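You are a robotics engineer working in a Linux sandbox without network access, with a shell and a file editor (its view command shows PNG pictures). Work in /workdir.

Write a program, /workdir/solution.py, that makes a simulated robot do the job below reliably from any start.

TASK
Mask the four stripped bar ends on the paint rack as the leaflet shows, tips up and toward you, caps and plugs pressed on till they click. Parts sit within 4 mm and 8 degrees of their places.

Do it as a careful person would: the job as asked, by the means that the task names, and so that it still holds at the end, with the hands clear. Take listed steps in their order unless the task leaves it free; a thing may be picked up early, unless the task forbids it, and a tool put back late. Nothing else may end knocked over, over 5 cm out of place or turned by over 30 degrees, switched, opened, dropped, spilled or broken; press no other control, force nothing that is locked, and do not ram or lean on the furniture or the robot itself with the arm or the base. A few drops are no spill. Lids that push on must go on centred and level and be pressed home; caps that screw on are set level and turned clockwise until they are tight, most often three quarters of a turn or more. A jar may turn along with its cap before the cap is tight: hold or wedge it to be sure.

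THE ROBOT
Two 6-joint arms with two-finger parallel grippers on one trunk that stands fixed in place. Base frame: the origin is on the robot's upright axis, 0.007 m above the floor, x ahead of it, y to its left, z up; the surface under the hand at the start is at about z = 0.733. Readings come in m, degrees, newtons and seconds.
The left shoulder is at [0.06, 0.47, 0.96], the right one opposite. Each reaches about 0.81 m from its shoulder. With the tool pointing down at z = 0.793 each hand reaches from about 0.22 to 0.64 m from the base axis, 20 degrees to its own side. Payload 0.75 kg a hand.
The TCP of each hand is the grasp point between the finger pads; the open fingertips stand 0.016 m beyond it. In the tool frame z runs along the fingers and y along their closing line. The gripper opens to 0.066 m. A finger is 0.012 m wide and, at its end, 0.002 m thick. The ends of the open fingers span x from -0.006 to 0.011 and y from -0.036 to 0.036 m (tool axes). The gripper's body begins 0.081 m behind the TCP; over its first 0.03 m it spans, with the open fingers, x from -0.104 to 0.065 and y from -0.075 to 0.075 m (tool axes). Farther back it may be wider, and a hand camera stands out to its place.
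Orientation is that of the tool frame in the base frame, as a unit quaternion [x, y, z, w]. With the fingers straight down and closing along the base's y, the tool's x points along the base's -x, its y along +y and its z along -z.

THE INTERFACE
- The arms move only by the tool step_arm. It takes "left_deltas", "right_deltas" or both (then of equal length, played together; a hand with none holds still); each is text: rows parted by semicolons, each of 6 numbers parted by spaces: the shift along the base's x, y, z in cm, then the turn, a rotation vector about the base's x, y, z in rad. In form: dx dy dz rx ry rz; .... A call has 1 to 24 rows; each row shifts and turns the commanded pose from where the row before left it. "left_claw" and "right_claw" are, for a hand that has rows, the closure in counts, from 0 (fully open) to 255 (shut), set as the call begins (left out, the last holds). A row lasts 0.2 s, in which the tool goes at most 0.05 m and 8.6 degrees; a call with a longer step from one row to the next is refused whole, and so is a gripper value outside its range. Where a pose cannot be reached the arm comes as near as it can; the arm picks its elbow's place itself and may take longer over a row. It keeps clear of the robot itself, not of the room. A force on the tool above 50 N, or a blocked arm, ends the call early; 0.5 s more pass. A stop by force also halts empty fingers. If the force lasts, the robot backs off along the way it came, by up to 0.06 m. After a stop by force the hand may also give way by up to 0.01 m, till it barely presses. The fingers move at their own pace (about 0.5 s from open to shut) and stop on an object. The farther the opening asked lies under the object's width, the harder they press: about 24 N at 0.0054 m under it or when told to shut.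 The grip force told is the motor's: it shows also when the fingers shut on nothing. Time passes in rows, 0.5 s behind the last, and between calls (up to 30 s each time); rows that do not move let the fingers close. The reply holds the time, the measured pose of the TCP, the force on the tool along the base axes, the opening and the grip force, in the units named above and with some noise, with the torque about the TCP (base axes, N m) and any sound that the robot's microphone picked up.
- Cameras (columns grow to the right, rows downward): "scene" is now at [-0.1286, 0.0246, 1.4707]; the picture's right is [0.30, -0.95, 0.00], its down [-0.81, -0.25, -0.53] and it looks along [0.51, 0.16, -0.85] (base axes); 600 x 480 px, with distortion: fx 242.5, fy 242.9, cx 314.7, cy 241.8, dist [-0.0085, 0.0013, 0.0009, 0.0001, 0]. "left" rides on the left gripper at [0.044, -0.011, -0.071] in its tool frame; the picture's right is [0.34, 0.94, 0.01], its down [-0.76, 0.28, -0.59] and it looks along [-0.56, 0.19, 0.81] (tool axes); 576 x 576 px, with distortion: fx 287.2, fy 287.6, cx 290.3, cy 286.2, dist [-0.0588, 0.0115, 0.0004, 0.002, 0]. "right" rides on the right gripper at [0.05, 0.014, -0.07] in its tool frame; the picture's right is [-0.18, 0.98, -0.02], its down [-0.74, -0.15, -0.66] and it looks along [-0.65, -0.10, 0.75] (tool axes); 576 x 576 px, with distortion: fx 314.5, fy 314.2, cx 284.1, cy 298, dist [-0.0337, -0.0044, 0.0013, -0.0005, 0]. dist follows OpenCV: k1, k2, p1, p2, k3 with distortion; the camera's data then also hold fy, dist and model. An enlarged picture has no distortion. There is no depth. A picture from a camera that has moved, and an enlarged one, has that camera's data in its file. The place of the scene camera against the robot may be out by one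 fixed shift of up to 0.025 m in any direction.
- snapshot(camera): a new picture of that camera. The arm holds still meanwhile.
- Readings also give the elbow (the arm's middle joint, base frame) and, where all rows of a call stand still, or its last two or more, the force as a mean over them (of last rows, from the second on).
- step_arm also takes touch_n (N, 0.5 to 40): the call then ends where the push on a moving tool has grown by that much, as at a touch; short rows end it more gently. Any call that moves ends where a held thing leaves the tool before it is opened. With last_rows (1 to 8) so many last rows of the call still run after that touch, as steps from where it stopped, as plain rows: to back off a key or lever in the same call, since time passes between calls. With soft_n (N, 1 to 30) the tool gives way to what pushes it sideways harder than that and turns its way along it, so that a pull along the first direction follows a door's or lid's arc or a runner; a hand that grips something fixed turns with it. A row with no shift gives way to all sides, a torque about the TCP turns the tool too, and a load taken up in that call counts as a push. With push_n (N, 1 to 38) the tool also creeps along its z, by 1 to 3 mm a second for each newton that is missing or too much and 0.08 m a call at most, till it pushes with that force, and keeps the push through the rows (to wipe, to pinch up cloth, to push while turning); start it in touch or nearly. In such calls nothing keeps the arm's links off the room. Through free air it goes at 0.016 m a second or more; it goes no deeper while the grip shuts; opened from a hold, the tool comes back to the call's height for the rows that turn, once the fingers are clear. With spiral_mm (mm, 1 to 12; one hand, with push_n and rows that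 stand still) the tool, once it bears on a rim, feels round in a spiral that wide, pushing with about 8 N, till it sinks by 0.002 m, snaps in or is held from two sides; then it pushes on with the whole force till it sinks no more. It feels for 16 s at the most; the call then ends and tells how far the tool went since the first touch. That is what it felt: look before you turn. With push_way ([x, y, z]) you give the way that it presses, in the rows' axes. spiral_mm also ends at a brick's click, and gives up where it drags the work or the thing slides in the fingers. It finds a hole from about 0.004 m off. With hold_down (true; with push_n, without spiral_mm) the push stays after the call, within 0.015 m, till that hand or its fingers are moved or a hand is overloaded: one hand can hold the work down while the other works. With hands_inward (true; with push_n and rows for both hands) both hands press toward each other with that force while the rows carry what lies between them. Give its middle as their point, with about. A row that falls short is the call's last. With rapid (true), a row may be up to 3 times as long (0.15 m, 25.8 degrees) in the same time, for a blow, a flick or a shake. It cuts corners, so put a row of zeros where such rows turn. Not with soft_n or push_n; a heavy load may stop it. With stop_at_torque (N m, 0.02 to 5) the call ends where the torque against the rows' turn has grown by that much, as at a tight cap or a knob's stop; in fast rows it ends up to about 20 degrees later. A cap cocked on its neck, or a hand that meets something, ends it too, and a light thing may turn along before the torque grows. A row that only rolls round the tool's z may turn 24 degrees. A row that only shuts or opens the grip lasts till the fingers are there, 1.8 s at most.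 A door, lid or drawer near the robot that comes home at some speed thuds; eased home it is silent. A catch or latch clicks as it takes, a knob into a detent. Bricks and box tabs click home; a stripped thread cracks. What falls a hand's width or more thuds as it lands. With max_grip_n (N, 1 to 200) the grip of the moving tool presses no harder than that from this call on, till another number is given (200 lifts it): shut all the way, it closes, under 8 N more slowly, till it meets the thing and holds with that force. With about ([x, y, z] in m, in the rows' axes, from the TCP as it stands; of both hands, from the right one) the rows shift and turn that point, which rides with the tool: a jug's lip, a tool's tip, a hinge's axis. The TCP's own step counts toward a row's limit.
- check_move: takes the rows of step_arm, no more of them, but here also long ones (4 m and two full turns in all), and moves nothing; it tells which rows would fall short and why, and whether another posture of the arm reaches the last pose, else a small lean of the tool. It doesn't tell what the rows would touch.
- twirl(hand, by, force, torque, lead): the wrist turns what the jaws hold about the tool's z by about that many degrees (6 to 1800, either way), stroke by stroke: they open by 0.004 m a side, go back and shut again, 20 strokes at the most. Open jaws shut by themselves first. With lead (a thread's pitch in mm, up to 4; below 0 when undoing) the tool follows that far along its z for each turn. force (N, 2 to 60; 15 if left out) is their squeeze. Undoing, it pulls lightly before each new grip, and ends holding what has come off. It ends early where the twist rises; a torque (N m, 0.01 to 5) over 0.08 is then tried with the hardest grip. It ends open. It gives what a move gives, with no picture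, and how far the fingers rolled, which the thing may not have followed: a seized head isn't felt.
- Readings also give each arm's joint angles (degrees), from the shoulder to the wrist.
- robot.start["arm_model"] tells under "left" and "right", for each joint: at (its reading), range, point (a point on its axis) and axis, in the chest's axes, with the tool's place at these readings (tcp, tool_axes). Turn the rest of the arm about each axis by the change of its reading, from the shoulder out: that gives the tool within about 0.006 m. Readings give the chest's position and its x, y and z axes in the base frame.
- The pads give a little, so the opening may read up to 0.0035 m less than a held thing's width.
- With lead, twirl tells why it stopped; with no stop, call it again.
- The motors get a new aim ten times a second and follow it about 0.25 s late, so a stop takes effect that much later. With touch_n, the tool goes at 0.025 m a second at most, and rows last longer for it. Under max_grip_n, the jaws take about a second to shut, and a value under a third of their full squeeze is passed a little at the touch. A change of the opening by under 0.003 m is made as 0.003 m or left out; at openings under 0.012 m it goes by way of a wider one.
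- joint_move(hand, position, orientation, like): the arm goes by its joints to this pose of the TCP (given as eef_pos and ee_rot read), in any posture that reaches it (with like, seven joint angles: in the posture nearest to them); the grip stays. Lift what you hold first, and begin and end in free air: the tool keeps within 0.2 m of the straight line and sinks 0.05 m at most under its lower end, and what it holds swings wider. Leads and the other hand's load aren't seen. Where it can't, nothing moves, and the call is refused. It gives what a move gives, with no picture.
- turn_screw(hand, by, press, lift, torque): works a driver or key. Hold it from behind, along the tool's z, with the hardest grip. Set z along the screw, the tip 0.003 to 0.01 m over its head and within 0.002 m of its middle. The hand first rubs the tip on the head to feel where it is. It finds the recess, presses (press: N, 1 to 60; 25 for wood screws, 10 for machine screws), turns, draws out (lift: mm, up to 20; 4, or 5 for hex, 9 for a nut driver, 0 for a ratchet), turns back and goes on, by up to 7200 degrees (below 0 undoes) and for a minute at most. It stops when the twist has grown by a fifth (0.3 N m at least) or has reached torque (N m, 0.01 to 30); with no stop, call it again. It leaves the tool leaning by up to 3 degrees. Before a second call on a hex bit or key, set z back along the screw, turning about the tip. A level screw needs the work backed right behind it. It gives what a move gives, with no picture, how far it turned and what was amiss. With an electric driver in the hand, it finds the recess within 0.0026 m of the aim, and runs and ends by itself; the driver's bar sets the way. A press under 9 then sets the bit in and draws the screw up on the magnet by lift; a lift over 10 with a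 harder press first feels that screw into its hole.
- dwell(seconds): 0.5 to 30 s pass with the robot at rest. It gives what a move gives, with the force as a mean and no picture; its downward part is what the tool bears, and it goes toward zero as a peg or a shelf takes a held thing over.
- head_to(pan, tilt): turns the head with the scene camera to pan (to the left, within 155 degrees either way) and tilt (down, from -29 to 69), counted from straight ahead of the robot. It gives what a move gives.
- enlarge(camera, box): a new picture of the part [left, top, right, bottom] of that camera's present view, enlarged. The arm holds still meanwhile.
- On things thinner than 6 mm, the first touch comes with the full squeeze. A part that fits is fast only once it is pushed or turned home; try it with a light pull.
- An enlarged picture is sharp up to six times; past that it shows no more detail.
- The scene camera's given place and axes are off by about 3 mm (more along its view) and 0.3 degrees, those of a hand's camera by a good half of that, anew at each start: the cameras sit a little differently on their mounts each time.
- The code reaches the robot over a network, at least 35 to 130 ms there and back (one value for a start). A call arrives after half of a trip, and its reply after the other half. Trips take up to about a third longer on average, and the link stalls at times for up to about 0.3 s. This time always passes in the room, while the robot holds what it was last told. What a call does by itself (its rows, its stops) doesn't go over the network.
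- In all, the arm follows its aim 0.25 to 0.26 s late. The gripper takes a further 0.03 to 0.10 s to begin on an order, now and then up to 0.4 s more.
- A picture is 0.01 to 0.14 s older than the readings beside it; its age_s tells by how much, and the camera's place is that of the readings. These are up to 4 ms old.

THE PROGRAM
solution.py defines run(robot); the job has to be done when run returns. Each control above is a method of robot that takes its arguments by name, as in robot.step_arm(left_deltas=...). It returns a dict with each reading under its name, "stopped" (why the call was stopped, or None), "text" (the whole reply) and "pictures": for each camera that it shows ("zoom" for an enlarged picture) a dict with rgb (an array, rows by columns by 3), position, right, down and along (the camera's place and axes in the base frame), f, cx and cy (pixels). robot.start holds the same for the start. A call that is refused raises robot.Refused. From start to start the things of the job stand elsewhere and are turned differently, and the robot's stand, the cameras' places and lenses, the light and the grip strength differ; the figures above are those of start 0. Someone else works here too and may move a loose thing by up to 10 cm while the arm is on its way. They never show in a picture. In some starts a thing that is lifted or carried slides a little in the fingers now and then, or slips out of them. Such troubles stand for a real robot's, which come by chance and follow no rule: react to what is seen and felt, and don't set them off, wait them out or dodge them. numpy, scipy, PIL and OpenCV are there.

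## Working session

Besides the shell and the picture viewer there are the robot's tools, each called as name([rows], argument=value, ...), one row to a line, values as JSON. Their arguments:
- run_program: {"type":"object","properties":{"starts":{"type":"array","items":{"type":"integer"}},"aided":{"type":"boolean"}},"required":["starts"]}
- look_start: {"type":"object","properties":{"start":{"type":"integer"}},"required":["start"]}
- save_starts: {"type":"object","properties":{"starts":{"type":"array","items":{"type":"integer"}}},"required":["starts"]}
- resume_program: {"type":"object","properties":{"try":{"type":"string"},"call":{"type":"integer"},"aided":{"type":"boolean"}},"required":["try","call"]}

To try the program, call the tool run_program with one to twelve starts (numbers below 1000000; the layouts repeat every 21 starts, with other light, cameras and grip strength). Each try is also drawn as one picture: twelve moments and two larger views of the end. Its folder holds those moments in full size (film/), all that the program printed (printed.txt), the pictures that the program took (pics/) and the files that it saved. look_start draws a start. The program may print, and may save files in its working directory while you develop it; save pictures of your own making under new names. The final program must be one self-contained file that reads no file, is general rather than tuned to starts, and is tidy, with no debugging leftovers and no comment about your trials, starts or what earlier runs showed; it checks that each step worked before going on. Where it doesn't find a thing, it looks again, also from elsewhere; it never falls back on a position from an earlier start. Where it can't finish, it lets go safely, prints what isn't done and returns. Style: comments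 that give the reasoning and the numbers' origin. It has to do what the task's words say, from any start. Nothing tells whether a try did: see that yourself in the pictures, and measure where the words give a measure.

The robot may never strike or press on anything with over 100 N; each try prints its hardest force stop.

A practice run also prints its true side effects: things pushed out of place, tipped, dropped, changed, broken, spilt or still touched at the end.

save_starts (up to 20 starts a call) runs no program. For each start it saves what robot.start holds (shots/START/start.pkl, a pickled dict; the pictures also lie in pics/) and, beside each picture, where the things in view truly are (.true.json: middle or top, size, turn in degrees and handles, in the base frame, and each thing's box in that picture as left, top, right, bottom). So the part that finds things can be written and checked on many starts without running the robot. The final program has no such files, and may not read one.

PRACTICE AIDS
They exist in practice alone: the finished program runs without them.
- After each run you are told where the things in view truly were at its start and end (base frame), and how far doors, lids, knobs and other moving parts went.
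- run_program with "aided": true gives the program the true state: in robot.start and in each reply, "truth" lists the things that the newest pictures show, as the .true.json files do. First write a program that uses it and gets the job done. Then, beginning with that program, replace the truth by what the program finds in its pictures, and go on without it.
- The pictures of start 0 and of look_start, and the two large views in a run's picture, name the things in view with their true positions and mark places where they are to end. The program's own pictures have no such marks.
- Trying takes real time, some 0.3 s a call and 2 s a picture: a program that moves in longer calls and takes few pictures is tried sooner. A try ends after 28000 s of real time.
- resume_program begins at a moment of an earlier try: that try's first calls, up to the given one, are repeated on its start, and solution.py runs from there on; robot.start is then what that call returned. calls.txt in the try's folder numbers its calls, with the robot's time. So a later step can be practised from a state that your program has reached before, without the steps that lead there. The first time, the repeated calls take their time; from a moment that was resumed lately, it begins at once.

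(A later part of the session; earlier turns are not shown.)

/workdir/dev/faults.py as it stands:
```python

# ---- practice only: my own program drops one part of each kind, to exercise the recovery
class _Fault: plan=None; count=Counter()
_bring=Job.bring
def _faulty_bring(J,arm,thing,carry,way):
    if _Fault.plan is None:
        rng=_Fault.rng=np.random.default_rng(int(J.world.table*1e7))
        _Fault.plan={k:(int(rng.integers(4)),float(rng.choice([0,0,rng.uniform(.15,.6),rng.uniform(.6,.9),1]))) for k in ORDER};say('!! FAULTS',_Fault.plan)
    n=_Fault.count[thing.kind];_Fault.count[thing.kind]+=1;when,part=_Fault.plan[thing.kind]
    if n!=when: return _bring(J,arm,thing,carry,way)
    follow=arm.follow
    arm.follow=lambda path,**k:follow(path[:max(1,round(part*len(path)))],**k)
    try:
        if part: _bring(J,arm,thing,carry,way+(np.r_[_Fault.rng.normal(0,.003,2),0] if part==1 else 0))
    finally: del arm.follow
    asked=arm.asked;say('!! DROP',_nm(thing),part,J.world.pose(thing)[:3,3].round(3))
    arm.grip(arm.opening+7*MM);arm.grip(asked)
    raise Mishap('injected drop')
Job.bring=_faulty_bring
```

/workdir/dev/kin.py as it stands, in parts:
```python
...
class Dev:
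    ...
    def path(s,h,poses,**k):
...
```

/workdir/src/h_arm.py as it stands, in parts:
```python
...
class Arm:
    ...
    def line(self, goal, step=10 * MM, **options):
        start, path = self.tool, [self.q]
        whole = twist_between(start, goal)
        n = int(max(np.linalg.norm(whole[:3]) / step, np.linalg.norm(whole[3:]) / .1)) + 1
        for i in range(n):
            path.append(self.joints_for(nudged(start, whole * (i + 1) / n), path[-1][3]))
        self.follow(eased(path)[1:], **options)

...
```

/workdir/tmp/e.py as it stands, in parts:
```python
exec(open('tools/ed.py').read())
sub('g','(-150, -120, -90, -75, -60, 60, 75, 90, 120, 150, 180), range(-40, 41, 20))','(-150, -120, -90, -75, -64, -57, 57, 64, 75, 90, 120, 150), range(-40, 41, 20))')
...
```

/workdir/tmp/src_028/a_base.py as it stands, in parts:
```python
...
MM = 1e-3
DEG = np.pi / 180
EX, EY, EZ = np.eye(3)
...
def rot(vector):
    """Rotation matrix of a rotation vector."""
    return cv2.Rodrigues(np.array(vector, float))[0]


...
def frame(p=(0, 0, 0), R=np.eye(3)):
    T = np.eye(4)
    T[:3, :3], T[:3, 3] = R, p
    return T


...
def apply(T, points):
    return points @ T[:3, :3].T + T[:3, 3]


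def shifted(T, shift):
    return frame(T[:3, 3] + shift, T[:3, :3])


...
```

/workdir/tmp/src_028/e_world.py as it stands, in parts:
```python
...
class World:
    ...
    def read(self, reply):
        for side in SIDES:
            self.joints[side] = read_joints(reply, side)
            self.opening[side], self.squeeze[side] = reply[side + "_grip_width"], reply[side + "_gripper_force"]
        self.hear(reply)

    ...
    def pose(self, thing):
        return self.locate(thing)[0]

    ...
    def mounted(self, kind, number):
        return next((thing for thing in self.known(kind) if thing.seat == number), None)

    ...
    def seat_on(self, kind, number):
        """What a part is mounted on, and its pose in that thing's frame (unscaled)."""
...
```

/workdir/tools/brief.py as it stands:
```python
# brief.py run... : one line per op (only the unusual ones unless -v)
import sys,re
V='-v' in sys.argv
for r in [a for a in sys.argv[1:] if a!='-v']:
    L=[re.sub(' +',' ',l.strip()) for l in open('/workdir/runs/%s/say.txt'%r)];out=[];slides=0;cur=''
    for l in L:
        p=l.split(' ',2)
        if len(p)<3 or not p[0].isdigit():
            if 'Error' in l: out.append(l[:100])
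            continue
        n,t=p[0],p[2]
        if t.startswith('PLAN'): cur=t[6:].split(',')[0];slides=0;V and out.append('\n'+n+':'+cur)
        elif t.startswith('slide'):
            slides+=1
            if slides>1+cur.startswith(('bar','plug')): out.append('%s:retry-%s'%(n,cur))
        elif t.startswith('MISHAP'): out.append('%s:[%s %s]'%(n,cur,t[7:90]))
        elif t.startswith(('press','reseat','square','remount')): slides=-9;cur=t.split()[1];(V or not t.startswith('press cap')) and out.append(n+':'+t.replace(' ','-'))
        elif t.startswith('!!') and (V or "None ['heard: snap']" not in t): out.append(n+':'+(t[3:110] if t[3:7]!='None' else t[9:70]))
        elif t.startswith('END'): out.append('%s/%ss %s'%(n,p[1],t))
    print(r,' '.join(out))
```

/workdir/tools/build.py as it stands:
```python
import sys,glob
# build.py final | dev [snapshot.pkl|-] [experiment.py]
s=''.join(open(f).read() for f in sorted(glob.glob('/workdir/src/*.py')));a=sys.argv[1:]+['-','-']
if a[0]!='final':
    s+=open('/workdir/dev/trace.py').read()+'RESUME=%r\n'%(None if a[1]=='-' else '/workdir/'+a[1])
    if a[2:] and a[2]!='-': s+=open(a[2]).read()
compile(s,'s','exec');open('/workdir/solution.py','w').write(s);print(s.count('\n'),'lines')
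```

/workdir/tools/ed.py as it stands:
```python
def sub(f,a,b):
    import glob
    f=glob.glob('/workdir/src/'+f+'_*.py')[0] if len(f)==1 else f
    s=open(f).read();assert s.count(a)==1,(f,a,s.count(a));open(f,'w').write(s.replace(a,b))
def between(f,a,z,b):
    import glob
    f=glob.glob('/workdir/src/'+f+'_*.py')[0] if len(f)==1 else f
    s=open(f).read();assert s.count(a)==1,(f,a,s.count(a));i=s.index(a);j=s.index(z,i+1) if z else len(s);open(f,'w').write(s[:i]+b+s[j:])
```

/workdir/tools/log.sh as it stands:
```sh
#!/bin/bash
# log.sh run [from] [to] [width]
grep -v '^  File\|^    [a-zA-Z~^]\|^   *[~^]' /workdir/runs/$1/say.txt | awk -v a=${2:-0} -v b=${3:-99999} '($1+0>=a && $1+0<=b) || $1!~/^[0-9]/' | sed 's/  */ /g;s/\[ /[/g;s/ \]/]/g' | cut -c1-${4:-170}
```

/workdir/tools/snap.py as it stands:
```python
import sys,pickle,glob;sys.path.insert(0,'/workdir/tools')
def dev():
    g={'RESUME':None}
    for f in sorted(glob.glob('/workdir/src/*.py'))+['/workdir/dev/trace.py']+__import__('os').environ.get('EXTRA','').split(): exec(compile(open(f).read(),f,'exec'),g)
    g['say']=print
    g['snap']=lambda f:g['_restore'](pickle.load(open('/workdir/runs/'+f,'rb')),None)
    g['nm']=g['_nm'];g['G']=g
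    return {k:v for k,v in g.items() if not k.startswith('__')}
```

```bash
cd /workdir && python tools/brief.py 032_start302 | cut -c1-700; tools/log.sh 032_start302 415 470 150 | grep -v " see \| travel " | head -44; tools/log.sh 032_start302 860 930 130 | grep -v " see \| travel \|sight bar\|overview\|search_by" | tail -32
```

```text
032_start302 879:square-bar3 900:square-bar0 921/1490.7s END cpu 72 real 782
 415 0.0 free_hands
 415 0.0 take_stock
 415 0.0 overview
 422 719.6 sight bar1 q 0.81 #13/26 [0.3 -0.3 0.5] [-0.9 -1.5 0.3]
 422 719.6 sight bar2 None None
 422 719.6 sight bar2 None None
 422 719.6 sight bar2 None None
 422 719.6 sight bar2 q 0.67 #90/180 [-305.7 -184.4 -194.4] [-84.3 18.6 11.2]
 422 719.6 sight bar2 q 0.70 #90/180 [-298.1 -187.9 -186.8] [-84.3 19.7 13.9]
 422 719.6 sight bar2 None None
 422 719.6 sight bar2 q 0.45 #148/180 [-516.5 -242.8 -132.2] [92.3 3.9 -17.6]
 422 719.6 sight bar2 None None
 422 719.6 sight bar2 None None
 422 719.6 sight bar2 q 0.62 #1769/2160 [-310. -181.6 -202.4] [-86. 16.1 7.4]
 422 719.6 sight bar2 q 0.61 #1592/2160 [-291.7 -192.5 -178.] [-62.3 28.4 20.1]
 422 719.6 search_by_hand ..
 422 719.6 take_stock
 422 719.6 overview
 428 719.6 sight bar1 q 0.81 #13/26 [0.6 -0.2 0.5] [-0.1 -0.1 0.1]
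 428 719.6 search_by_hand ..
 428 719.6 take_stock
 428 719.6 overview
 434 719.6 sight bar1 q 0.80 #12/26 [0.8 -0.1 0.8] [-0. -0.1 0.]
 434 719.6 search_by_hand ..
 434 719.6 PLAN (bar3,carry(right 1.2 pitch 16 from [0.594 -0.2 0.737] to [0.581 -0.102 0.794]),0) cpu 0.5
 434 719.6 pick right bar3 carry(right 1.2 pitch 16 from [0.594 -0.2 0.737] to [0.581 -0.102 0.794])
 437 760.5 line [0.5422 -0.1986 0.7602] [-1.9 0. 0.3] [0.2 0.1 0.2] F [2.9 1.7 5.3] w 32.6/0.0
 439 762.8 settle 2 [0.1 0.5 0.3] [-0.1 -0.3 -0.2] q [33. 47. 79. -15. 42. 45.]
 440 764.0 grip 14.6 F [-7.1 -5.2 2.8] w 21.5/32.3
 441 766.4 line [0.542 -0.1976 0.8049] [0.3 0.9 -1.7] [-0.2 0.2 0.3] F [4.3 2.3 -8.6] w 21.5/32.4
 442 766.4 sight bar3 q 0.54 #11/69 [2. -0.5 0.6] [-0. -0.5 0.3]
 442 766.4 held bar3 [-43. 0.1 36.7] [-0.7 -0. 0.2] w 21.5
 442 766.4 mount right bar3 carry(right 1.2 pitch 16 from [0.594 -0.2 0.737] to [0.581 -0.102 0.794]) 0
 444 769.8 sight bar3 q 0.57 #34/69 [-0.3 0.3 -0.] [-0.1 0.1 -0.3]
 444 769.8 held bar3 [-43.2 -0. 36.8] [-0.7 -0. 0.3] w 21.5
 445 772.0 line [0.5293 -0.1035 0.86] [0. -0.4 -0.] [-0. 0.1 0.1] F [-6.3 -4.4 3.7] w 21.5/32.6
 445 772.0 settle 0 [0. -0.4 -0.] [-0. 0.1 0.1] q [41. 47. 56. -12. 65. 43.]
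 446 772.0 sight bar3 q 0.67 #34/69 [0.3 -0.2 0.2] [-0.1 -0. 0.]
 446 772.0 held bar3 [-43. 0. 36.7] [-0.8 -0. 0.3] w 21.5
 448 774.9 settle 2 [0.4 -0. -0.2] [-0. 0.2 0.1] q [41. 48. 56. -12. 65. 43.]
 453 781.6 slide 31.2/0.8 29.1/0.7 27.5/0.5 27.5/0.5 23.8/1.6*
 454 781.6 sight bar3 q 0.58 #34/69 [-0.3 0.2 -0.2] [0.2 -0. -0.1]
 454 781.6 held bar3 [-43.2 -0.1 36.8] [-0.7 -0. 0.3] w 21.5
 459 788.0 slide 16.8/1.2 10.1/1.0 5.4/1.0 1.7/0.9 0.9/1.0
 868 1417.2 bear_on -2.1/2.8:6N -2.5/2.7:10N -2.8/3.0:17N -3.2/2.8:22N -4.5/4.0:27N -3.6/2.9:5N
 869 1418.4 grip 32.7 F [-0.2 -3. 1.] w 32.2/0.1
 870 1420.4 line [0.427 -0.1131 0.8632] [0.1 -0.2 -0.8] [-0.2 0.4 -0.] F [8.9 11.1 -7.4] w 32.2/0.1
 871 1420.4 sight plug0 q 0.87 #8/18 [0.4 1.2 -0.1] [-0.1 0.7 -0.7]
 871 1420.4 sight plug0 q 0.87 #1/73 [0. -0. 0.] [-0. -0. 2.2]
 871 1420.4 inspect plug0 proud 0.6 home True owed 0 skew [1.5]
 871 1420.4 take_stock
 879 1428.2 square bar3
 882 1437.0 sight plug0 q 0.89 #8/18 [-0.1 -0.8 0.2] [-0.1 0.3 -0.7]
 883 1438.8 line [0.425 -0.1122 0.8545] [0.2 -0.3 -0.1] [-0.2 0. -0.2] F [-8.3 -10.1 3.6] w 32.2/0.2
 884 1440.8 line [0.4432 -0.1109 0.8405] [-0.3 -0.8 0.3] [0.1 0.1 0.1] F [-8.1 -8.7 4.1] w 32.2/0.0
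 886 1443.3 settle 2 [0.5 0.5 0.3] [0.3 -0.5 0.4] q [55. 31. 102. -69. 36. -74.]
 887 1444.5 grip 23.2 F [-0.5 1.5 1.7] w 24.2/0.0
 888 1446.0 line [0.4438 -0.1081 0.8399] [1.2 -0.6 0.2] [0. -0.2 -0.2] F [-6.1 -11.9 2.2] w 24.2/0.1
 889 1447.2 settle 1 [0.3 -0.2 -0.9] [-0.1 0.2 0.1] q [56. 32. 100. -66. 38. -76.]
 890 1448.4 grip 32.7 F [-2.3 -3. 4.4] w 32.3/0.2
 891 1450.6 line [0.4204 -0.1099 0.8572] [-0.4 -0.4 -1.8] [-0.4 0. 0.1] F [8.8 11.4 -8.] w 32.3/0.0
 892 1450.6 sight plug0 q 0.89 #9/18 [0.2 1. -0.1] [-0.4 -0.1 0.7]
 892 1450.6 take_stock
 900 1458.6 square bar0
 903 1469.2 sight plug3 q 0.93 #8/18 [0.7 0.3 0.4] [-0.4 -0.6 -0.7]
 904 1471.6 line [0.4348 0.0883 0.8404] [0.3 -1.3 -0.] [-0.5 0.1 0.2] F [-6.5 10.3 3.9] w 32.4/0.1
 905 1472.8 settle 1 [0.6 0. 0.2] [-0. -0. -0.2] q [-58. 34. 96. 63. 42. 76.]
 906 1474.0 grip 23.2 F [-1.9 1.2 2.9] w 23.8/0.1
 907 1475.8 line [0.4357 0.0816 0.8397] [-0.7 0.6 -0.6] [0.2 0.2 -0.] F [-5. 12.5 2.6] w 23.8/0.0
 910 1479.3 settle 3 [-0.8 -0.4 -0.6] [-0.1 0.2 -0.2] q [-59. 36. 92. 61. 46. 76.]
 911 1480.5 grip 32.7 F [1.4 0.1 2.7] w 32.8/0.0
 912 1482.7 line [0.4124 0.0824 0.8585] [-1.1 1.5 -2.5] [0.3 0.3 -0.] F [7.5 -12.3 -7.6] w 32.8/0.1
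 913 1482.7 sight plug3 q 0.93 #9/18 [-0.1 0.1 -0.1] [-0.1 -0.3 0.7]
 913 1482.7 take_stock
 921 1490.7 free_hands
 921 1490.7 END cpu 72 real 782
```

```bash
cd /workdir && export OMP_NUM_THREADS=1; awk '/PLAN \(bar2/{p=1} p&&n++<34' runs/032_start302/say.txt | grep -v " travel " | sed 's/  */ /g' | cut -c1-150 | head -30; cat > tools/ends.py <<'E'
# ends.py run... : each plug's offset (across/up in mm) from its rigid nominal place on the rack, from the last snapshot
import sys,time;sys.path.insert(0,'/workdir/tools')
from snap import *;globals().update(dev())
for run in sys.argv[1:]:
    W=snap(sorted(glob.glob('/workdir/runs/%s/s[0-9]*.pkl'%run))[-1][14:]).world;out=run
    for n in range(4):
        T=W.pose(W.rack)
        if not W.mounted('plug',n): continue
        for k in ('spindle','bar','plug'):
            L=W.seat_on(k,n)[1];T=T@frame(L[:3,3]*W.scale,L[:3,:3])
        mid=EZ*13*MM*W.scale;P=apply(W.pose(W.mounted('plug',n)),mid);d=W.pose(W.rack)[:3,:3].T@(P-apply(T,mid))/MM
        out+='  %.1f/%.1f'%(d[1],d[2])
    print(out)
E
python tools/ends.py 032_start302
```

```text
 511 866.0 PLAN (bar2,carry(right 3.7 pitch 0 from [ 0.585 -0.264 0.753] to [ 0.38 -0.32 0.746]),None) cpu 2.2
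 511 866.0 pick right bar2 carry(right 3.7 pitch 0 from [ 0.585 -0.264 0.753] to [ 0.38 -0.32 0.746])
 515 883.6 see right bar2:60/1 wob [ 0. 0.1 -0.1] [-0. -0. 0.]
 516 886.3 line [ 0.5341 -0.2781 0.7619] [-1. 0.6 0.2] [ 0. -0. 0.2] F [-9. -3.4 5.8] w 32.5/0.1
 522 893.4 settle 6 [ 0.3 -0. 0.3] [-0.1 -0.1 0.1] q [15. 42. 89. 28. 42. -3.]
 523 894.6 grip 14.6 F [-2.1 -0.6 3.6] w 21.5/32.8
 524 897.0 line [ 0.5338 -0.2939 0.8032] [ 1.1 0.2 -0.2] [ 0.1 -0.3 0.2] F [15.2 4.4 -8.7] w 21.5/32.8
 525 897.0 see right spindle1:73/1 wob [0.1 0.2 0.2] [ 0.1 -0. -0. ]
 525 897.0 sight bar2 q 0.48 #11/69 [ 1.9 -2.4 0.5] [-2. -0.4 -0.2]
 525 897.0 held bar2 [-48. 10.6 16.3] [-0.9 0.5 0.3] w 21.5
 525 897.0 set_down right bar2 carry(right 3.7 pitch 0 from [ 0.585 -0.264 0.753] to [ 0.38 -0.32 0.746])
 527 902.8 see right wob [0. 0. 0.] [ 0. -0. -0.]
 527 902.8 sight bar2 q 0.66 #34/69 [0.3 0.6 0.4] [ 0.2 0.2 -0.8]
 527 902.8 held bar2 [-47.7 10.2 16.5] [-0.8 1. 0.6] w 21.5
 528 905.1 line [ 0.3848 -0.2718 0.7669] [-0.3 -0. -0.4] [ 0.2 -0. -0. ] F [-11.4 -5.2 5. ] w 21.5/33.0
 528 905.1 settle 0 [-0.3 -0. -0.4] [ 0.2 -0. -0. ] q [ 23. 55. 73. 16. 99. 108.]
 529 906.7 line [ 0.3848 -0.2718 0.7639] [ 0.3 0. -0.5] [0.1 0.1 0. ] F [-14.2 -5.8 5.1] w 21.5/32.6
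 530 907.9 grip 32.6 F [-4.6 -2.4 4.2] w 32.5/0.1
 531 910.3 line [ 0.4192 -0.2723 0.7928] [-0.2 0.9 0. ] [0.4 0.1 0.2] F [-20. -7.2 4.6] w 32.5/0.0
 531 910.3 PLAN (bar2,carry(right 1.5 pitch -24 from [ 0.38 -0.32 0.737] to [ 0.578 -0.039 0.795]),1) cpu 0.2
 531 910.3 pick right bar2 carry(right 1.5 pitch -24 from [ 0.38 -0.32 0.737] to [ 0.578 -0.039 0.795])
 534 919.7 see right bar2:40/1 wob [ 0. -0. -0.] [ 0. -0. -0.] | bar2 moved [-0.3 1.1 0. ] [-0.1 0.1 0.5]
 535 922.5 line [ 0.3781 -0.2589 0.758 ] [0.2 1.1 0.5] [ 0.2 -0.1 -0. ] F [-8.9 -6.8 6.4] w 32.5/0.0
 536 923.6 settle 1 [0.3 0.2 0.8] [-0.1 -0.2 0.1] q [ 45. 36. 104. -28. 56. -24.]
 537 925.3 grip 14.6 F [-3.1 -2.9 6.5] w 21.5/32.2
 538 927.7 line [ 0.3723 -0.2588 0.8023] [ 0.7 -1.5 -2.4] [0. 0.1 0. ] F [ 10.2 8.1 -10.2] w 21.5/32.8
 539 927.7 see right cap1:78/2 wob [ 0.4 -0.1 -0. ] [ 0. -0. -0.1]
 539 927.7 sight bar2 q 0.67 #34/69 [-0.5 -0.3 1. ] [0.1 0.4 0.3]
 539 927.7 held bar2 [46.4 1.3 43.4] [ 0.1 0.4 -0.3] w 21.5
 539 927.7 mount right bar2 carry(right 1.5 pitch -24 from [ 0.38 -0.32 0.737] to [ 0.578 -0.039 0.795]) 1
032_start302  -1.3/-3.5  -0.0/-3.7  0.2/-4.2  0.0/-3.6
```

```bash
cd /workdir && python - <<'E'
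exec(open('tools/ed.py').read())
sub('dev/faults.py','[0,0,rng.uniform(.15,.6),rng.uniform(.6,.9),1]','[0,0,0,rng.uniform(.1,.3),rng.uniform(.2,.5)]')
sub('dev/faults.py','''    asked=arm.asked;''','''    if not part and _Fault.rng.random()<.7:
        with suppress(Mishap): arm.line(shifted(arm.tool,EZ*.01)@frame(R=rot(np.r_[_Fault.rng.normal(0,1,2).clip(-1.5,1.5)*(5 if thing.kind=='bar' else 14)*DEG,0])))
    asked=arm.asked;''')
E
python tools/build.py dev - dev/faults.py; rm -rf tmp/src_033; cp -r src tmp/src_033
```

```text
2798 lines
```

run_program(starts=[240,241,242,243,244,245,246,247])

```text
start 240: the program ran to its end; ended at 1181 s after 614 calls; force stops 1, the hardest at 50 N; side effects: none; picture: runs/033_start240/film.png
truly, at the start (base frame, m): wooden spindle middle [0.423, 0.294, 0.776], turned 132.0 degrees; masking collar middle [0.702, 0.25, 0.745], turned -99.0 degrees; stripped bar end middle [0.56, 0.275, 0.761], turned 157.0 degrees; wooden spindle middle [0.43, 0.131, 0.776], turned 147.0 degrees; masking collar middle [0.518, 0.077, 0.745], turned -67.0 degrees; stripped bar end middle [0.49, -0.151, 0.761], turned 171.0 degrees; wooden spindle middle [0.504, -0.096, 0.776], turned 162.0 degrees; masking collar middle [0.453, 0.042, 0.745], turned 162.0 degrees; stripped bar end middle [0.328, 0.184, 0.761], turned -90.0 degrees; wooden spindle middle [0.365, -0.011, 0.776], turned -173.0 degrees; masking collar middle [0.277, -0.008, 0.745], turned -15.0 degrees; stripped bar end middle [0.512, -0.215, 0.761], turned 169.0 degrees; masking cap middle [0.422, -0.036, 0.748], turned 180.0 degrees; masking plug middle [0.616, 0.15, 0.758], turned 72.0 degrees; masking cap middle [0.633, 0.045, 0.748], turned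 21.0 degrees; masking plug middle [0.575, 0.17, 0.758], turned -72.0 degrees
truly, at the end (base frame, m): wooden spindle middle [0.589, 0.099, 0.793], turned -89.0 degrees; masking collar middle [0.58, 0.039, 0.792], turned -108.0 degrees; stripped bar end middle [0.546, 0.106, 0.816], turned 171.0 degrees; wooden spindle middle [0.579, 0.04, 0.793], turned -34.0 degrees; masking collar middle [0.59, 0.099, 0.792], turned -82.0 degrees; stripped bar end middle [0.522, -0.193, 0.761], turned -168.0 degrees; wooden spindle middle [0.569, -0.021, 0.793], turned 140.0 degrees; masking collar middle [0.57, -0.02, 0.792], turned 127.0 degrees; stripped bar end middle [0.541, 0.06, 0.815], turned 152.0 degrees; wooden spindle middle [0.56, -0.081, 0.793], turned 170.0 degrees; masking collar middle [0.56, -0.081, 0.792], turned 3.0 degrees; stripped bar end middle [0.526, -0.014, 0.816], turned 172.0 degrees; masking cap middle [0.422, -0.036, 0.748], turned 180.0 degrees; masking plug middle [0.614, 0.151, 0.758], turned 71.0 degrees; masking plug middle [0.573, 0.171, 0.758], turned -72.0 degrees; masking cap middle [0.337, -0.226, 0.748], turned 76.0 degrees
Setback: injected drop
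Setback: the left arm was stopped in row 6 (left hand): the held thing left the tool; the commanded pose is now the measured one
Setback: injected drop
Setback: injected drop
Setback: the left arm was stopped in row 1 (left hand): the held thing left the tool; the commanded pose is now the measured one
Setback: the left arm was stopped in row 5 (left hand): the force on the tool passed its limit at 50 N (the readings are from after the stop); the commanded pose is now the measured one
Setback: the bar doesn't show on its seat
Setback: the collar isn't where it was
Setback: the collar isn't where it was
Setback: the collar isn't where it was
Setback: the collar isn't where it was
Setback: the collar isn't where it was
Not done: no collar on pin 3; no bar on pin 1; no cap on pin 1; no cap on pin 2; no cap on pin 3; no cap on pin 4; no plug on pin 1; no plug on pin 2; no plug on pin 3; no plug on pin 4; the bar on pin 3 is out of place

start 241: the program ran to its end; ended at 2419 s after 1506 calls; force stops 1, the hardest at 50 N; side effects: none; picture: runs/033_start241/film.png
truly, at the start (base frame, m): wooden spindle middle [0.412, 0.151, 0.782], turned -177.0 degrees; masking collar middle [0.443, 0.037, 0.751], turned 112.0 degrees; stripped bar end middle [0.532, 0.147, 0.767], turned 9.0 degrees; wooden spindle middle [0.401, 0.249, 0.782], turned 162.0 degrees; masking collar middle [0.529, 0.076, 0.751], turned 114.0 degrees; stripped bar end middle [0.351, -0.048, 0.767], turned 75.0 degrees; wooden spindle middle [0.453, -0.325, 0.782], turned -164.0 degrees; masking collar middle [0.404, -0.042, 0.751], turned 0.0 degrees; stripped bar end middle [0.555, -0.198, 0.767], turned 178.0 degrees; wooden spindle middle [0.402, -0.183, 0.782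], turned -59.0 degrees; masking collar middle [0.565, -0.064, 0.751], turned 80.0 degrees; stripped bar end middle [0.557, -0.291, 0.767], turned 173.0 degrees; masking cap middle [0.487, -0.046, 0.755], turned 33.0 degrees; masking plug middle [0.638, 0.23, 0.765], turned 173.0 degrees; masking cap middle [0.505, 0.266, 0.755], turned 40.0 degrees; masking plug middle [0.594, 0.223, 0.765], turned 77.0 degrees
truly, at the end (base frame, m): 
Setback: injected drop
Setback: injected drop
Setback: the collar doesn't show on its seat
Setback: injected drop
Setback: the bar doesn't show on its seat
Setback: a collar is nowhere to be seen
Setback: the collar isn't where it was
Setback: the left arm was stopped in row 4 (left hand): the force on the tool passed its limit at 50 N (the readings are from after the stop); the commanded pose is now the measured one
solution.py:1754: RuntimeWarning: invalid value encountered in sqrt
  beyond = max(0, np.hypot(*wrist[:2]) - np.sqrt(reach ** 2 - wrist[2] ** 2))
Setback: injected drop
Setback: the cap doesn't go on
Setback: the cap doesn't go on
Setback: the right arm doesn't get there
Setback: the cap doesn't go on
Setback: the cap doesn't go on
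Setback: the cap doesn't go on
Setback: the cap doesn't go on
Setback: a pose is out of the right arm's reach
Setback: the cap doesn't go on
Not done: no cap on pin 2; no plug on pin 1; no plug on pin 2; no plug on pin 3; no plug on pin 4

start 242: the program ran to its end; ended at 1031 s after 589 calls; force stops 0; side effects: none; picture: runs/033_start242/film.png
truly, at the start (base frame, m): wooden spindle middle [0.385, 0.057, 0.783], turned -126.0 degrees; masking collar middle [0.474, -0.265, 0.753], turned -121.0 degrees; stripped bar end middle [0.366, -0.192, 0.769], turned 105.0 degrees; wooden spindle middle [0.321, 0.078, 0.783], turned -34.0 degrees; masking collar middle [0.443, -0.131, 0.753], turned -145.0 degrees; stripped bar end middle [0.522, 0.092, 0.769], turned -176.0 degrees; wooden spindle middle [0.56, -0.167, 0.783], turned -77.0 degrees; masking collar middle [0.43, -0.008, 0.753], turned 125.0 degrees; stripped bar end middle [0.587, -0.259, 0.769], turned 175.0 degrees; wooden spindle middle [0.515, -0.086, 0.783], turned -155.0 degrees; masking collar middle [0.491, 0.005, 0.753], turned 18.0 degrees; stripped bar end middle [0.601, -0.328, 0.769], turned -178.0 degrees; masking cap middle [0.375, 0.161, 0.756], turned 8.0 degrees; masking plug middle [0.474, 0.146, 0.766], turned -164.0 degrees; masking cap middle [0.303, 0.229, 0.756], turned 167.0 degrees; masking plug middle [0.515, 0.159, 0.766], turned -54.0 degrees
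truly, at the end (base frame, m): wooden spindle middle [0.605, -0.042, 0.8], turned -174.0 degrees; masking collar middle [0.605, -0.043, 0.798], turned -144.0 degrees; stripped bar end middle [0.564, -0.05, 0.821], turned -170.0 degrees; wooden spindle middle [0.595, 0.015, 0.8], turned -79.0 degrees; masking collar middle [0.624, -0.157, 0.798], turned -85.0 degrees; stripped bar end middle [0.522, 0.092, 0.769], turned -176.0 degrees; wooden spindle middle [0.614, -0.1, 0.8], turned -91.0 degrees; masking collar middle [0.596, 0.015, 0.798], turned 50.0 degrees; stripped bar end middle [0.574, -0.106, 0.821], turned -171.0 degrees; wooden spindle middle [0.624, -0.157, 0.8], turned -69.0 degrees; masking collar middle [0.614, -0.099, 0.799], turned 29.0 degrees; stripped bar end middle [0.584, -0.165, 0.821], turned -169.0 degrees; masking cap middle [0.375, 0.161, 0.756], turned 8.0 degrees; masking plug middle [0.474, 0.146, 0.766], turned -164.0 degrees; masking cap middle [0.303, 0.229, 0.756], turned 167.0 degrees; masking plug middle [0.515, 0.159, 0.766], turned -54.0 degrees
Setback: injected drop
Setback: the right arm was out of reach
Setback: injected drop
Setback: the bar isn't where it was
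Setback: the bar isn't where it was
Setback: the bar isn't where it was
Setback: injected drop
Setback: the bar isn't where it was
Setback: the bar isn't where it was
Setback: the bar isn't where it was
Setback: the bar isn't where it was
Setback: the bar isn't where it was
Setback: the bar isn't where it was
Setback: the bar isn't where it was
Setback: the bar isn't where it was
Not done: no bar on pin 4; no cap on pin 1; no cap on pin 2; no cap on pin 3; no cap on pin 4; no plug on pin 1; no plug on pin 2; no plug on pin 3; no plug on pin 4

start 243: the program ran to its end; ended at 776 s after 427 calls; force stops 0; side effects: none; picture: runs/033_start243/film.png
truly, at the start (base frame, m): wooden spindle middle [0.378, -0.105, 0.777], turned -45.0 degrees; masking collar middle [0.429, 0.146, 0.744], turned 171.0 degrees; stripped bar end middle [0.56, 0.159, 0.762], turned 168.0 degrees; wooden spindle middle [0.51, -0.134, 0.777], turned 168.0 degrees; masking collar middle [0.442, -0.014, 0.744], turned 80.0 degrees; stripped bar end middle [0.558, 0.084, 0.762], turned -179.0 degrees; wooden spindle middle [0.465, -0.159, 0.777], turned -57.0 degrees; masking collar middle [0.362, 0.094, 0.744], turned 122.0 degrees; stripped bar end middle [0.523, -0.262, 0.762], turned 163.0 degrees; wooden spindle middle [0.325, -0.327, 0.777], turned 155.0 degrees; masking collar middle [0.414, 0.052, 0.744], turned -25.0 degrees; stripped bar end middle [0.306, -0.033, 0.762], turned -102.0 degrees; masking cap middle [0.445, 0.198, 0.748], turned -111.0 degrees; masking plug middle [0.546, -0.368, 0.759], turned 28.0 degrees; masking cap middle [0.534, -0.012, 0.748], turned 138.0 degrees; masking plug middle [0.501, -0.349, 0.759], turned 148.0 degrees
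truly, at the end (base frame, m): wooden spindle middle [0.599, -0.013, 0.796], turned -166.0 degrees; masking collar middle [0.577, -0.142, 0.795], turned 137.0 degrees; stripped bar end middle [0.56, 0.159, 0.762], turned 168.0 degrees; wooden spindle middle [0.577, -0.142, 0.796], turned 159.0 degrees; masking collar middle [0.566, -0.206, 0.795], turned 53.0 degrees; stripped bar end middle [0.558, 0.084, 0.762], turned -179.0 degrees; wooden spindle middle [0.588, -0.077, 0.796], turned -85.0 degrees; masking collar middle [0.588, -0.077, 0.795], turned 78.0 degrees; stripped bar end middle [0.523, -0.262, 0.762], turned 163.0 degrees; wooden spindle middle [0.566, -0.206, 0.796], turned 171.0 degrees; masking collar middle [0.413, 0.052, 0.744], turned -29.0 degrees; stripped bar end middle [0.306, -0.033, 0.762], turned -102.0 degrees; masking cap middle [0.445, 0.198, 0.748], turned -111.0 degrees; masking plug middle [0.546, -0.368, 0.759], turned 28.0 degrees; masking cap middle [0.534, -0.012, 0.748], turned 138.0 degrees; masking plug middle [0.501, -0.349, 0.759], turned 148.0 degrees
Setback: injected drop
Setback: the collar isn't where it was
Setback: the collar isn't where it was
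Setback: the collar isn't where it was
Setback: injected drop
Setback: the fingers missed the collar
Setback: the right arm was stopped in row 4 (right hand): the held thing left the tool; the commanded pose is now the measured one
Setback: the collar isn't where it was
Setback: the collar isn't where it was
Setback: the collar isn't where it was
Setback: the collar isn't where it was
Setback: the collar isn't where it was
Setback: the collar isn't where it was
Not done: no collar on pin 4; no bar on pin 1; no bar on pin 2; no bar on pin 3; no bar on pin 4; no cap on pin 1; no cap on pin 2; no cap on pin 3; no cap on pin 4; no plug on pin 1; no plug on pin 2; no plug on pin 3; no plug on pin 4

start 244: the program ran to its end; ended at 611 s after 335 calls; force stops 11, the hardest at 83 N; side effects: mk spindle is still touched; picture: runs/033_start244/film.png
truly, at the start (base frame, m): wooden spindle middle [0.46, 0.052, 0.777], turned 9.0 degrees; masking collar middle [0.521, -0.183, 0.745], turned 163.0 degrees; stripped bar end middle [0.551, 0.182, 0.762], turned -166.0 degrees; wooden spindle middle [0.585, 0.262, 0.777], turned -110.0 degrees; masking collar middle [0.482, -0.063, 0.745], turned 8.0 degrees; stripped bar end middle [0.562, 0.099, 0.762], turned 175.0 degrees; wooden spindle middle [0.412, -0.261, 0.777], turned -128.0 degrees; masking collar middle [0.425, -0.36, 0.745], turned -158.0 degrees; stripped bar end middle [0.58, -0.226, 0.762], turned -177.0 degrees; wooden spindle middle [0.358, -0.308, 0.777], turned -143.0 degrees; masking collar middle [0.531, -0.025, 0.745], turned 149.0 degrees; stripped bar end middle [0.326, -0.126, 0.762], turned -95.0 degrees; masking cap middle [0.444, 0.243, 0.749], turned 56.0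 degrees; masking plug middle [0.654, -0.287, 0.759], turned 109.0 degrees; masking cap middle [0.355, 0.086, 0.749], turned -125.0 degrees; masking plug middle [0.608, -0.292, 0.759], turned -98.0 degrees
truly, at the end (base frame, m): wooden spindle middle [0.617, -0.089, 0.795], turned 37.0 degrees; masking collar middle [0.619, -0.152, 0.793], turned -169.0 degrees; stripped bar end middle [0.551, 0.182, 0.762], turned -166.0 degrees; wooden spindle middle [0.614, 0.035, 0.795], turned -174.0 degrees; masking collar middle [0.614, 0.035, 0.793], turned 1.0 degrees; stripped bar end middle [0.562, 0.099, 0.762], turned 175.0 degrees; wooden spindle middle [0.615, -0.027, 0.797], turned 40.0 degrees; masking collar middle [0.616, -0.027, 0.796], turned -14.0 degrees; stripped bar end middle [0.58, -0.226, 0.762], turned -177.0 degrees; wooden spindle middle [0.618, -0.152, 0.795], turned 68.0 degrees; masking collar middle [0.617, -0.09, 0.793], turned 178.0 degrees; stripped bar end middle [0.326, -0.126, 0.762], turned -95.0 degrees; masking cap middle [0.444, 0.243, 0.749], turned 56.0 degrees; masking plug middle [0.654, -0.287, 0.759], turned 109.0 degrees; masking cap middle [0.355, 0.086, 0.749], turned -125.0 degrees; masking plug middle [0.608, -0.292, 0.759], turned -98.0 degrees
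Setback: injected drop
Setback: the spindle isn't where it was
Setback: injected drop
Setback: the right arm was stopped in row 6 (right hand): the force on the tool passed its limit at 50 N (the readings are from after the stop); the commanded pose is now the measured one
Setback: the right arm was stopped in row 3 (right hand): the force on the tool passed its limit at 78 N (the readings are from after the stop); the commanded pose is now the measured one
Setback: the right arm was stopped in row 3 (right hand): the force on the tool passed its limit at 73 N (the readings are from after the stop); the commanded pose is now the measured one
Setback: the right arm was stopped in row 4 (right hand): the force on the tool passed its limit at 75 N (the readings are from after the stop); the commanded pose is now the measured one
Setback: the right arm was stopped in row 3 (right hand): the force on the tool passed its limit at 83 N (the readings are from after the stop); the commanded pose is now the measured one
Setback: the right arm was stopped in row 3 (right hand): the force on the tool passed its limit at 68 N (the readings are from after the stop); the commanded pose is now the measured one
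Setback: the right arm was stopped in row 3 (right hand): the force on the tool passed its limit at 75 N (the readings are from after the stop); the commanded pose is now the measured one
Setback: the right arm was stopped in row 3 (right hand): the force on the tool passed its limit at 79 N (the readings are from after the stop); the commanded pose is now the measured one
Not done: no bar on pin 1; no bar on pin 2; no bar on pin 3; no bar on pin 4; no cap on pin 1; no cap on pin 2; no cap on pin 3; no cap on pin 4; no plug on pin 1; no plug on pin 2; no plug on pin 3; no plug on pin 4

start 245: the program ran to its end; ended at 1494 s after 827 calls; force stops 0; side effects: none; picture: runs/033_start245/film.png
truly, at the start (base frame, m): wooden spindle middle [0.289, 0.323, 0.772], turned -142.0 degrees; masking collar middle [0.417, -0.128, 0.741], turned 62.0 degrees; stripped bar end middle [0.506, 0.365, 0.757], turned -169.0 degrees; wooden spindle middle [0.376, 0.201, 0.772], turned -48.0 degrees; masking collar middle [0.479, 0.113, 0.741], turned -99.0 degrees; stripped bar end middle [0.528, 0.288, 0.757], turned 175.0 degrees; wooden spindle middle [0.376, 0.323, 0.772], turned -159.0 degrees; masking collar middle [0.433, 0.192, 0.741], turned -146.0 degrees; stripped bar end middle [0.334, 0.05, 0.757], turned -81.0 degrees; wooden spindle middle [0.42, -0.243, 0.772], turned -25.0 degrees; masking collar middle [0.534, -0.017, 0.741], turned -25.0 degrees; stripped bar end middle [0.623, -0.146, 0.757], turned -176.0 degrees; masking cap middle [0.476, 0.216, 0.745], turned -153.0 degrees; masking plug middle [0.66, -0.083, 0.755], turned 31.0 degrees; masking cap middle [0.474, 0.066, 0.745], turned -101.0 degrees; masking plug middle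 [0.615, -0.088, 0.755], turned -104.0 degrees
truly, at the end (base frame, m): wooden spindle middle [0.612, 0.076, 0.79], turned 3.0 degrees; masking collar middle [0.625, 0.016, 0.789], turned 84.0 degrees; stripped bar end middle [0.545, 0.188, 0.813], turned -169.0 degrees; wooden spindle middle [0.588, 0.195, 0.79], turned -31.0 degrees; masking collar middle [0.6, 0.135, 0.789], turned -74.0 degrees; stripped bar end middle [0.557, 0.128, 0.813], turned -170.0 degrees; wooden spindle middle [0.6, 0.135, 0.79], turned 143.0 degrees; masking collar middle [0.588, 0.195, 0.789], turned -133.0 degrees; stripped bar end middle [0.57, 0.068, 0.813], turned -170.0 degrees; wooden spindle middle [0.625, 0.016, 0.79], turned -14.0 degrees; stripped bar end middle [0.582, 0.009, 0.812], turned -171.0 degrees; masking cap middle [0.587, 0.195, 0.825], turned -118.0 degrees; masking plug middle [0.508, -0.003, 0.826], turned 170.0 degrees; masking cap middle [0.599, 0.135, 0.825], turned -90.0 degrees; masking plug middle [0.497, 0.055, 0.828], turned -118.0 degrees; masking cap middle [0.623, 0.016, 0.825], turned 161.0 degrees
Setback: injected drop
Setback: injected drop
Setback: injected drop
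Setback: injected drop
Setback: injected drop
Setback: no hand can get at a plug
Setback: no hand can get at a plug
Setback: no hand can get at a plug
Setback: no hand can get at a plug
Setback: no hand can get at a plug
Setback: no hand can get at a plug
Setback: no hand can get at a plug
Setback: no hand can get at a plug
Not done: no plug on pin 4

start 246: the program ran to its end; ended at 1384 s after 861 calls; force stops 1, the hardest at 50 N; side effects: none; picture: runs/033_start246/film.png
truly, at the start (base frame, m): wooden spindle middle [0.342, 0.248, 0.773], turned 53.0 degrees; masking collar middle [0.408, 0.066, 0.743], turned -173.0 degrees; stripped bar end middle [0.489, 0.233, 0.759], turned 171.0 degrees; wooden spindle middle [0.389, 0.159, 0.773], turned -169.0 degrees; masking collar middle [0.274, 0.294, 0.743], turned -83.0 degrees; stripped bar end middle [0.492, 0.16, 0.759], turned -155.0 degrees; wooden spindle middle [0.467, -0.011, 0.773], turned 79.0 degrees; masking collar middle [0.303, -0.283, 0.743], turned -169.0 degrees; stripped bar end middle [0.557, -0.184, 0.759], turned -168.0 degrees; wooden spindle middle [0.627, -0.328, 0.773], turned 18.0 degrees; masking collar middle [0.459, -0.082, 0.743], turned 68.0 degrees; stripped bar end middle [0.567, -0.242, 0.759], turned -168.0 degrees; masking cap middle [0.371, 0.117, 0.747], turned 30.0 degrees; masking plug middle [0.325, -0.047, 0.757], turned 166.0 degrees; masking cap middle [0.309, 0.12, 0.747], turned 69.0 degrees; masking plug middle [0.335, -0.088, 0.757], turned 110.0 degrees
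truly, at the end (base frame, m): wooden spindle middle [0.566, 0.031, 0.79], turned 29.0 degrees; masking collar middle [0.58, -0.083, 0.789], turned 144.0 degrees; stripped bar end middle [0.518, 0.084, 0.811], turned -174.0 degrees; wooden spindle middle [0.559, 0.089, 0.79], turned 28.0 degrees; masking collar middle [0.559, 0.089, 0.789], turned 10.0 degrees; stripped bar end middle [0.525, 0.026, 0.811], turned -173.0 degrees; wooden spindle middle [0.572, -0.026, 0.79], turned 83.0 degrees; stripped bar end middle [0.532, -0.032, 0.811], turned -172.0 degrees; masking collar middle [0.573, -0.026, 0.789], turned 120.0 degrees; stripped bar end middle [0.539, -0.091, 0.811], turned -170.0 degrees; masking cap middle [0.558, 0.089, 0.823], turned 7.0 degrees; masking plug middle [0.338, 0.001, 0.749], turned 91.0 degrees; masking cap middle [0.565, 0.031, 0.823], turned 106.0 degrees; masking plug middle [0.455, 0.018, 0.826], turned -108.0 degrees; masking cap middle [0.579, -0.084, 0.823], turned 18.0 degrees; masking plug middle [0.463, -0.042, 0.825], turned -54.0 degrees
Setback: injected drop
Setback: injected drop
Setback: the right arm was out of reach
Setback: injected drop
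Setback: injected drop
Setback: the cap isn't where it was
Setback: injected drop
Setback: the fingers met something on their way down
Setback: the fingers met something on their way down
Setback: the plug isn't where it was
Setback: the fingers met something on their way down
Setback: the fingers met something on their way down
Setback: the fingers met something on their way down
Setback: the fingers met something on their way down
Not done: no plug on pin 4

start 247: the program ran to its end; ended at 2482 s after 1617 calls; force stops 0; side effects: touch up pot was pushed out of place; picture: runs/033_start247/film.png
truly, at the start (base frame, m): wooden spindle middle [0.399, 0.188, 0.78], turned -155.0 degrees; masking collar middle [0.334, 0.406, 0.75], turned -172.0 degrees; stripped bar end middle [0.469, 0.35, 0.766], turned -171.0 degrees; wooden spindle middle [0.463, 0.13, 0.78], turned -29.0 degrees; masking collar middle [0.369, 0.311, 0.75], turned 154.0 degrees; stripped bar end middle [0.508, 0.289, 0.766], turned -168.0 degrees; wooden spindle middle [0.386, -0.215, 0.78], turned -112.0 degrees; masking collar middle [0.378, 0.104, 0.75], turned 57.0 degrees; stripped bar end middle [0.3, 0.033, 0.766], turned -85.0 degrees; wooden spindle middle [0.593, -0.197, 0.78], turned 131.0 degrees; masking collar middle [0.415, -0.128, 0.75], turned -14.0 degrees; stripped bar end middle [0.557, -0.144, 0.766], turned 169.0 degrees; masking cap middle [0.264, 0.303, 0.753], turned 144.0 degrees; masking plug middle [0.586, -0.047, 0.763], turned -178.0 degrees; masking cap middle [0.242, 0.352, 0.753], turned 141.0 degrees; masking plug middle [0.542, -0.044, 0.763], turned -154.0 degrees
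truly, at the end (base frame, m): wooden spindle middle [0.552, 0.209, 0.798], turned -144.0 degrees; masking collar middle [0.551, 0.209, 0.796], turned 118.0 degrees; stripped bar end middle [0.509, 0.204, 0.82], turned -173.0 degrees; wooden spindle middle [0.558, 0.149, 0.798], turned -23.0 degrees; masking collar middle [0.573, 0.031, 0.797], turned 111.0 degrees; stripped bar end middle [0.516, 0.144, 0.82], turned -173.0 degrees; wooden spindle middle [0.572, 0.031, 0.798], turned 54.0 degrees; masking collar middle [0.558, 0.149, 0.796], turned 71.0 degrees; stripped bar end middle [0.523, 0.084, 0.82], turned -172.0 degrees; stripped bar end middle [0.53, 0.024, 0.819], turned -172.0 degrees; masking cap middle [0.558, 0.149, 0.832], turned -5.0 degrees; masking plug middle [0.586, -0.047, 0.763], turned -178.0 degrees; masking cap middle [0.551, 0.209, 0.832], turned 46.0 degrees; masking plug middle [0.542, -0.044, 0.763], turned -154.0 degrees; masking cap middle [0.565, 0.09, 0.832], turned -165.0 degrees; masking plug middle [0.498, -0.041, 0.763], turned -90.0 degrees
Setback: injected drop
Setback: injected drop
Setback: injected drop
Setback: injected drop
Setback: the right arm was out of reach
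Setback: the cap doesn't go on
Setback: the cap doesn't go on
Setback: the cap doesn't go on
Setback: the cap doesn't go on
Setback: the cap doesn't go on
Setback: the cap doesn't go on
Setback: the cap doesn't go on
Setback: the cap doesn't go on
Setback: the cap doesn't go on
Setback: the cap doesn't go on
Setback: the cap doesn't go on
Not done: no cap on pin 1; no plug on pin 1; no plug on pin 2; no plug on pin 3; no plug on pin 4
```

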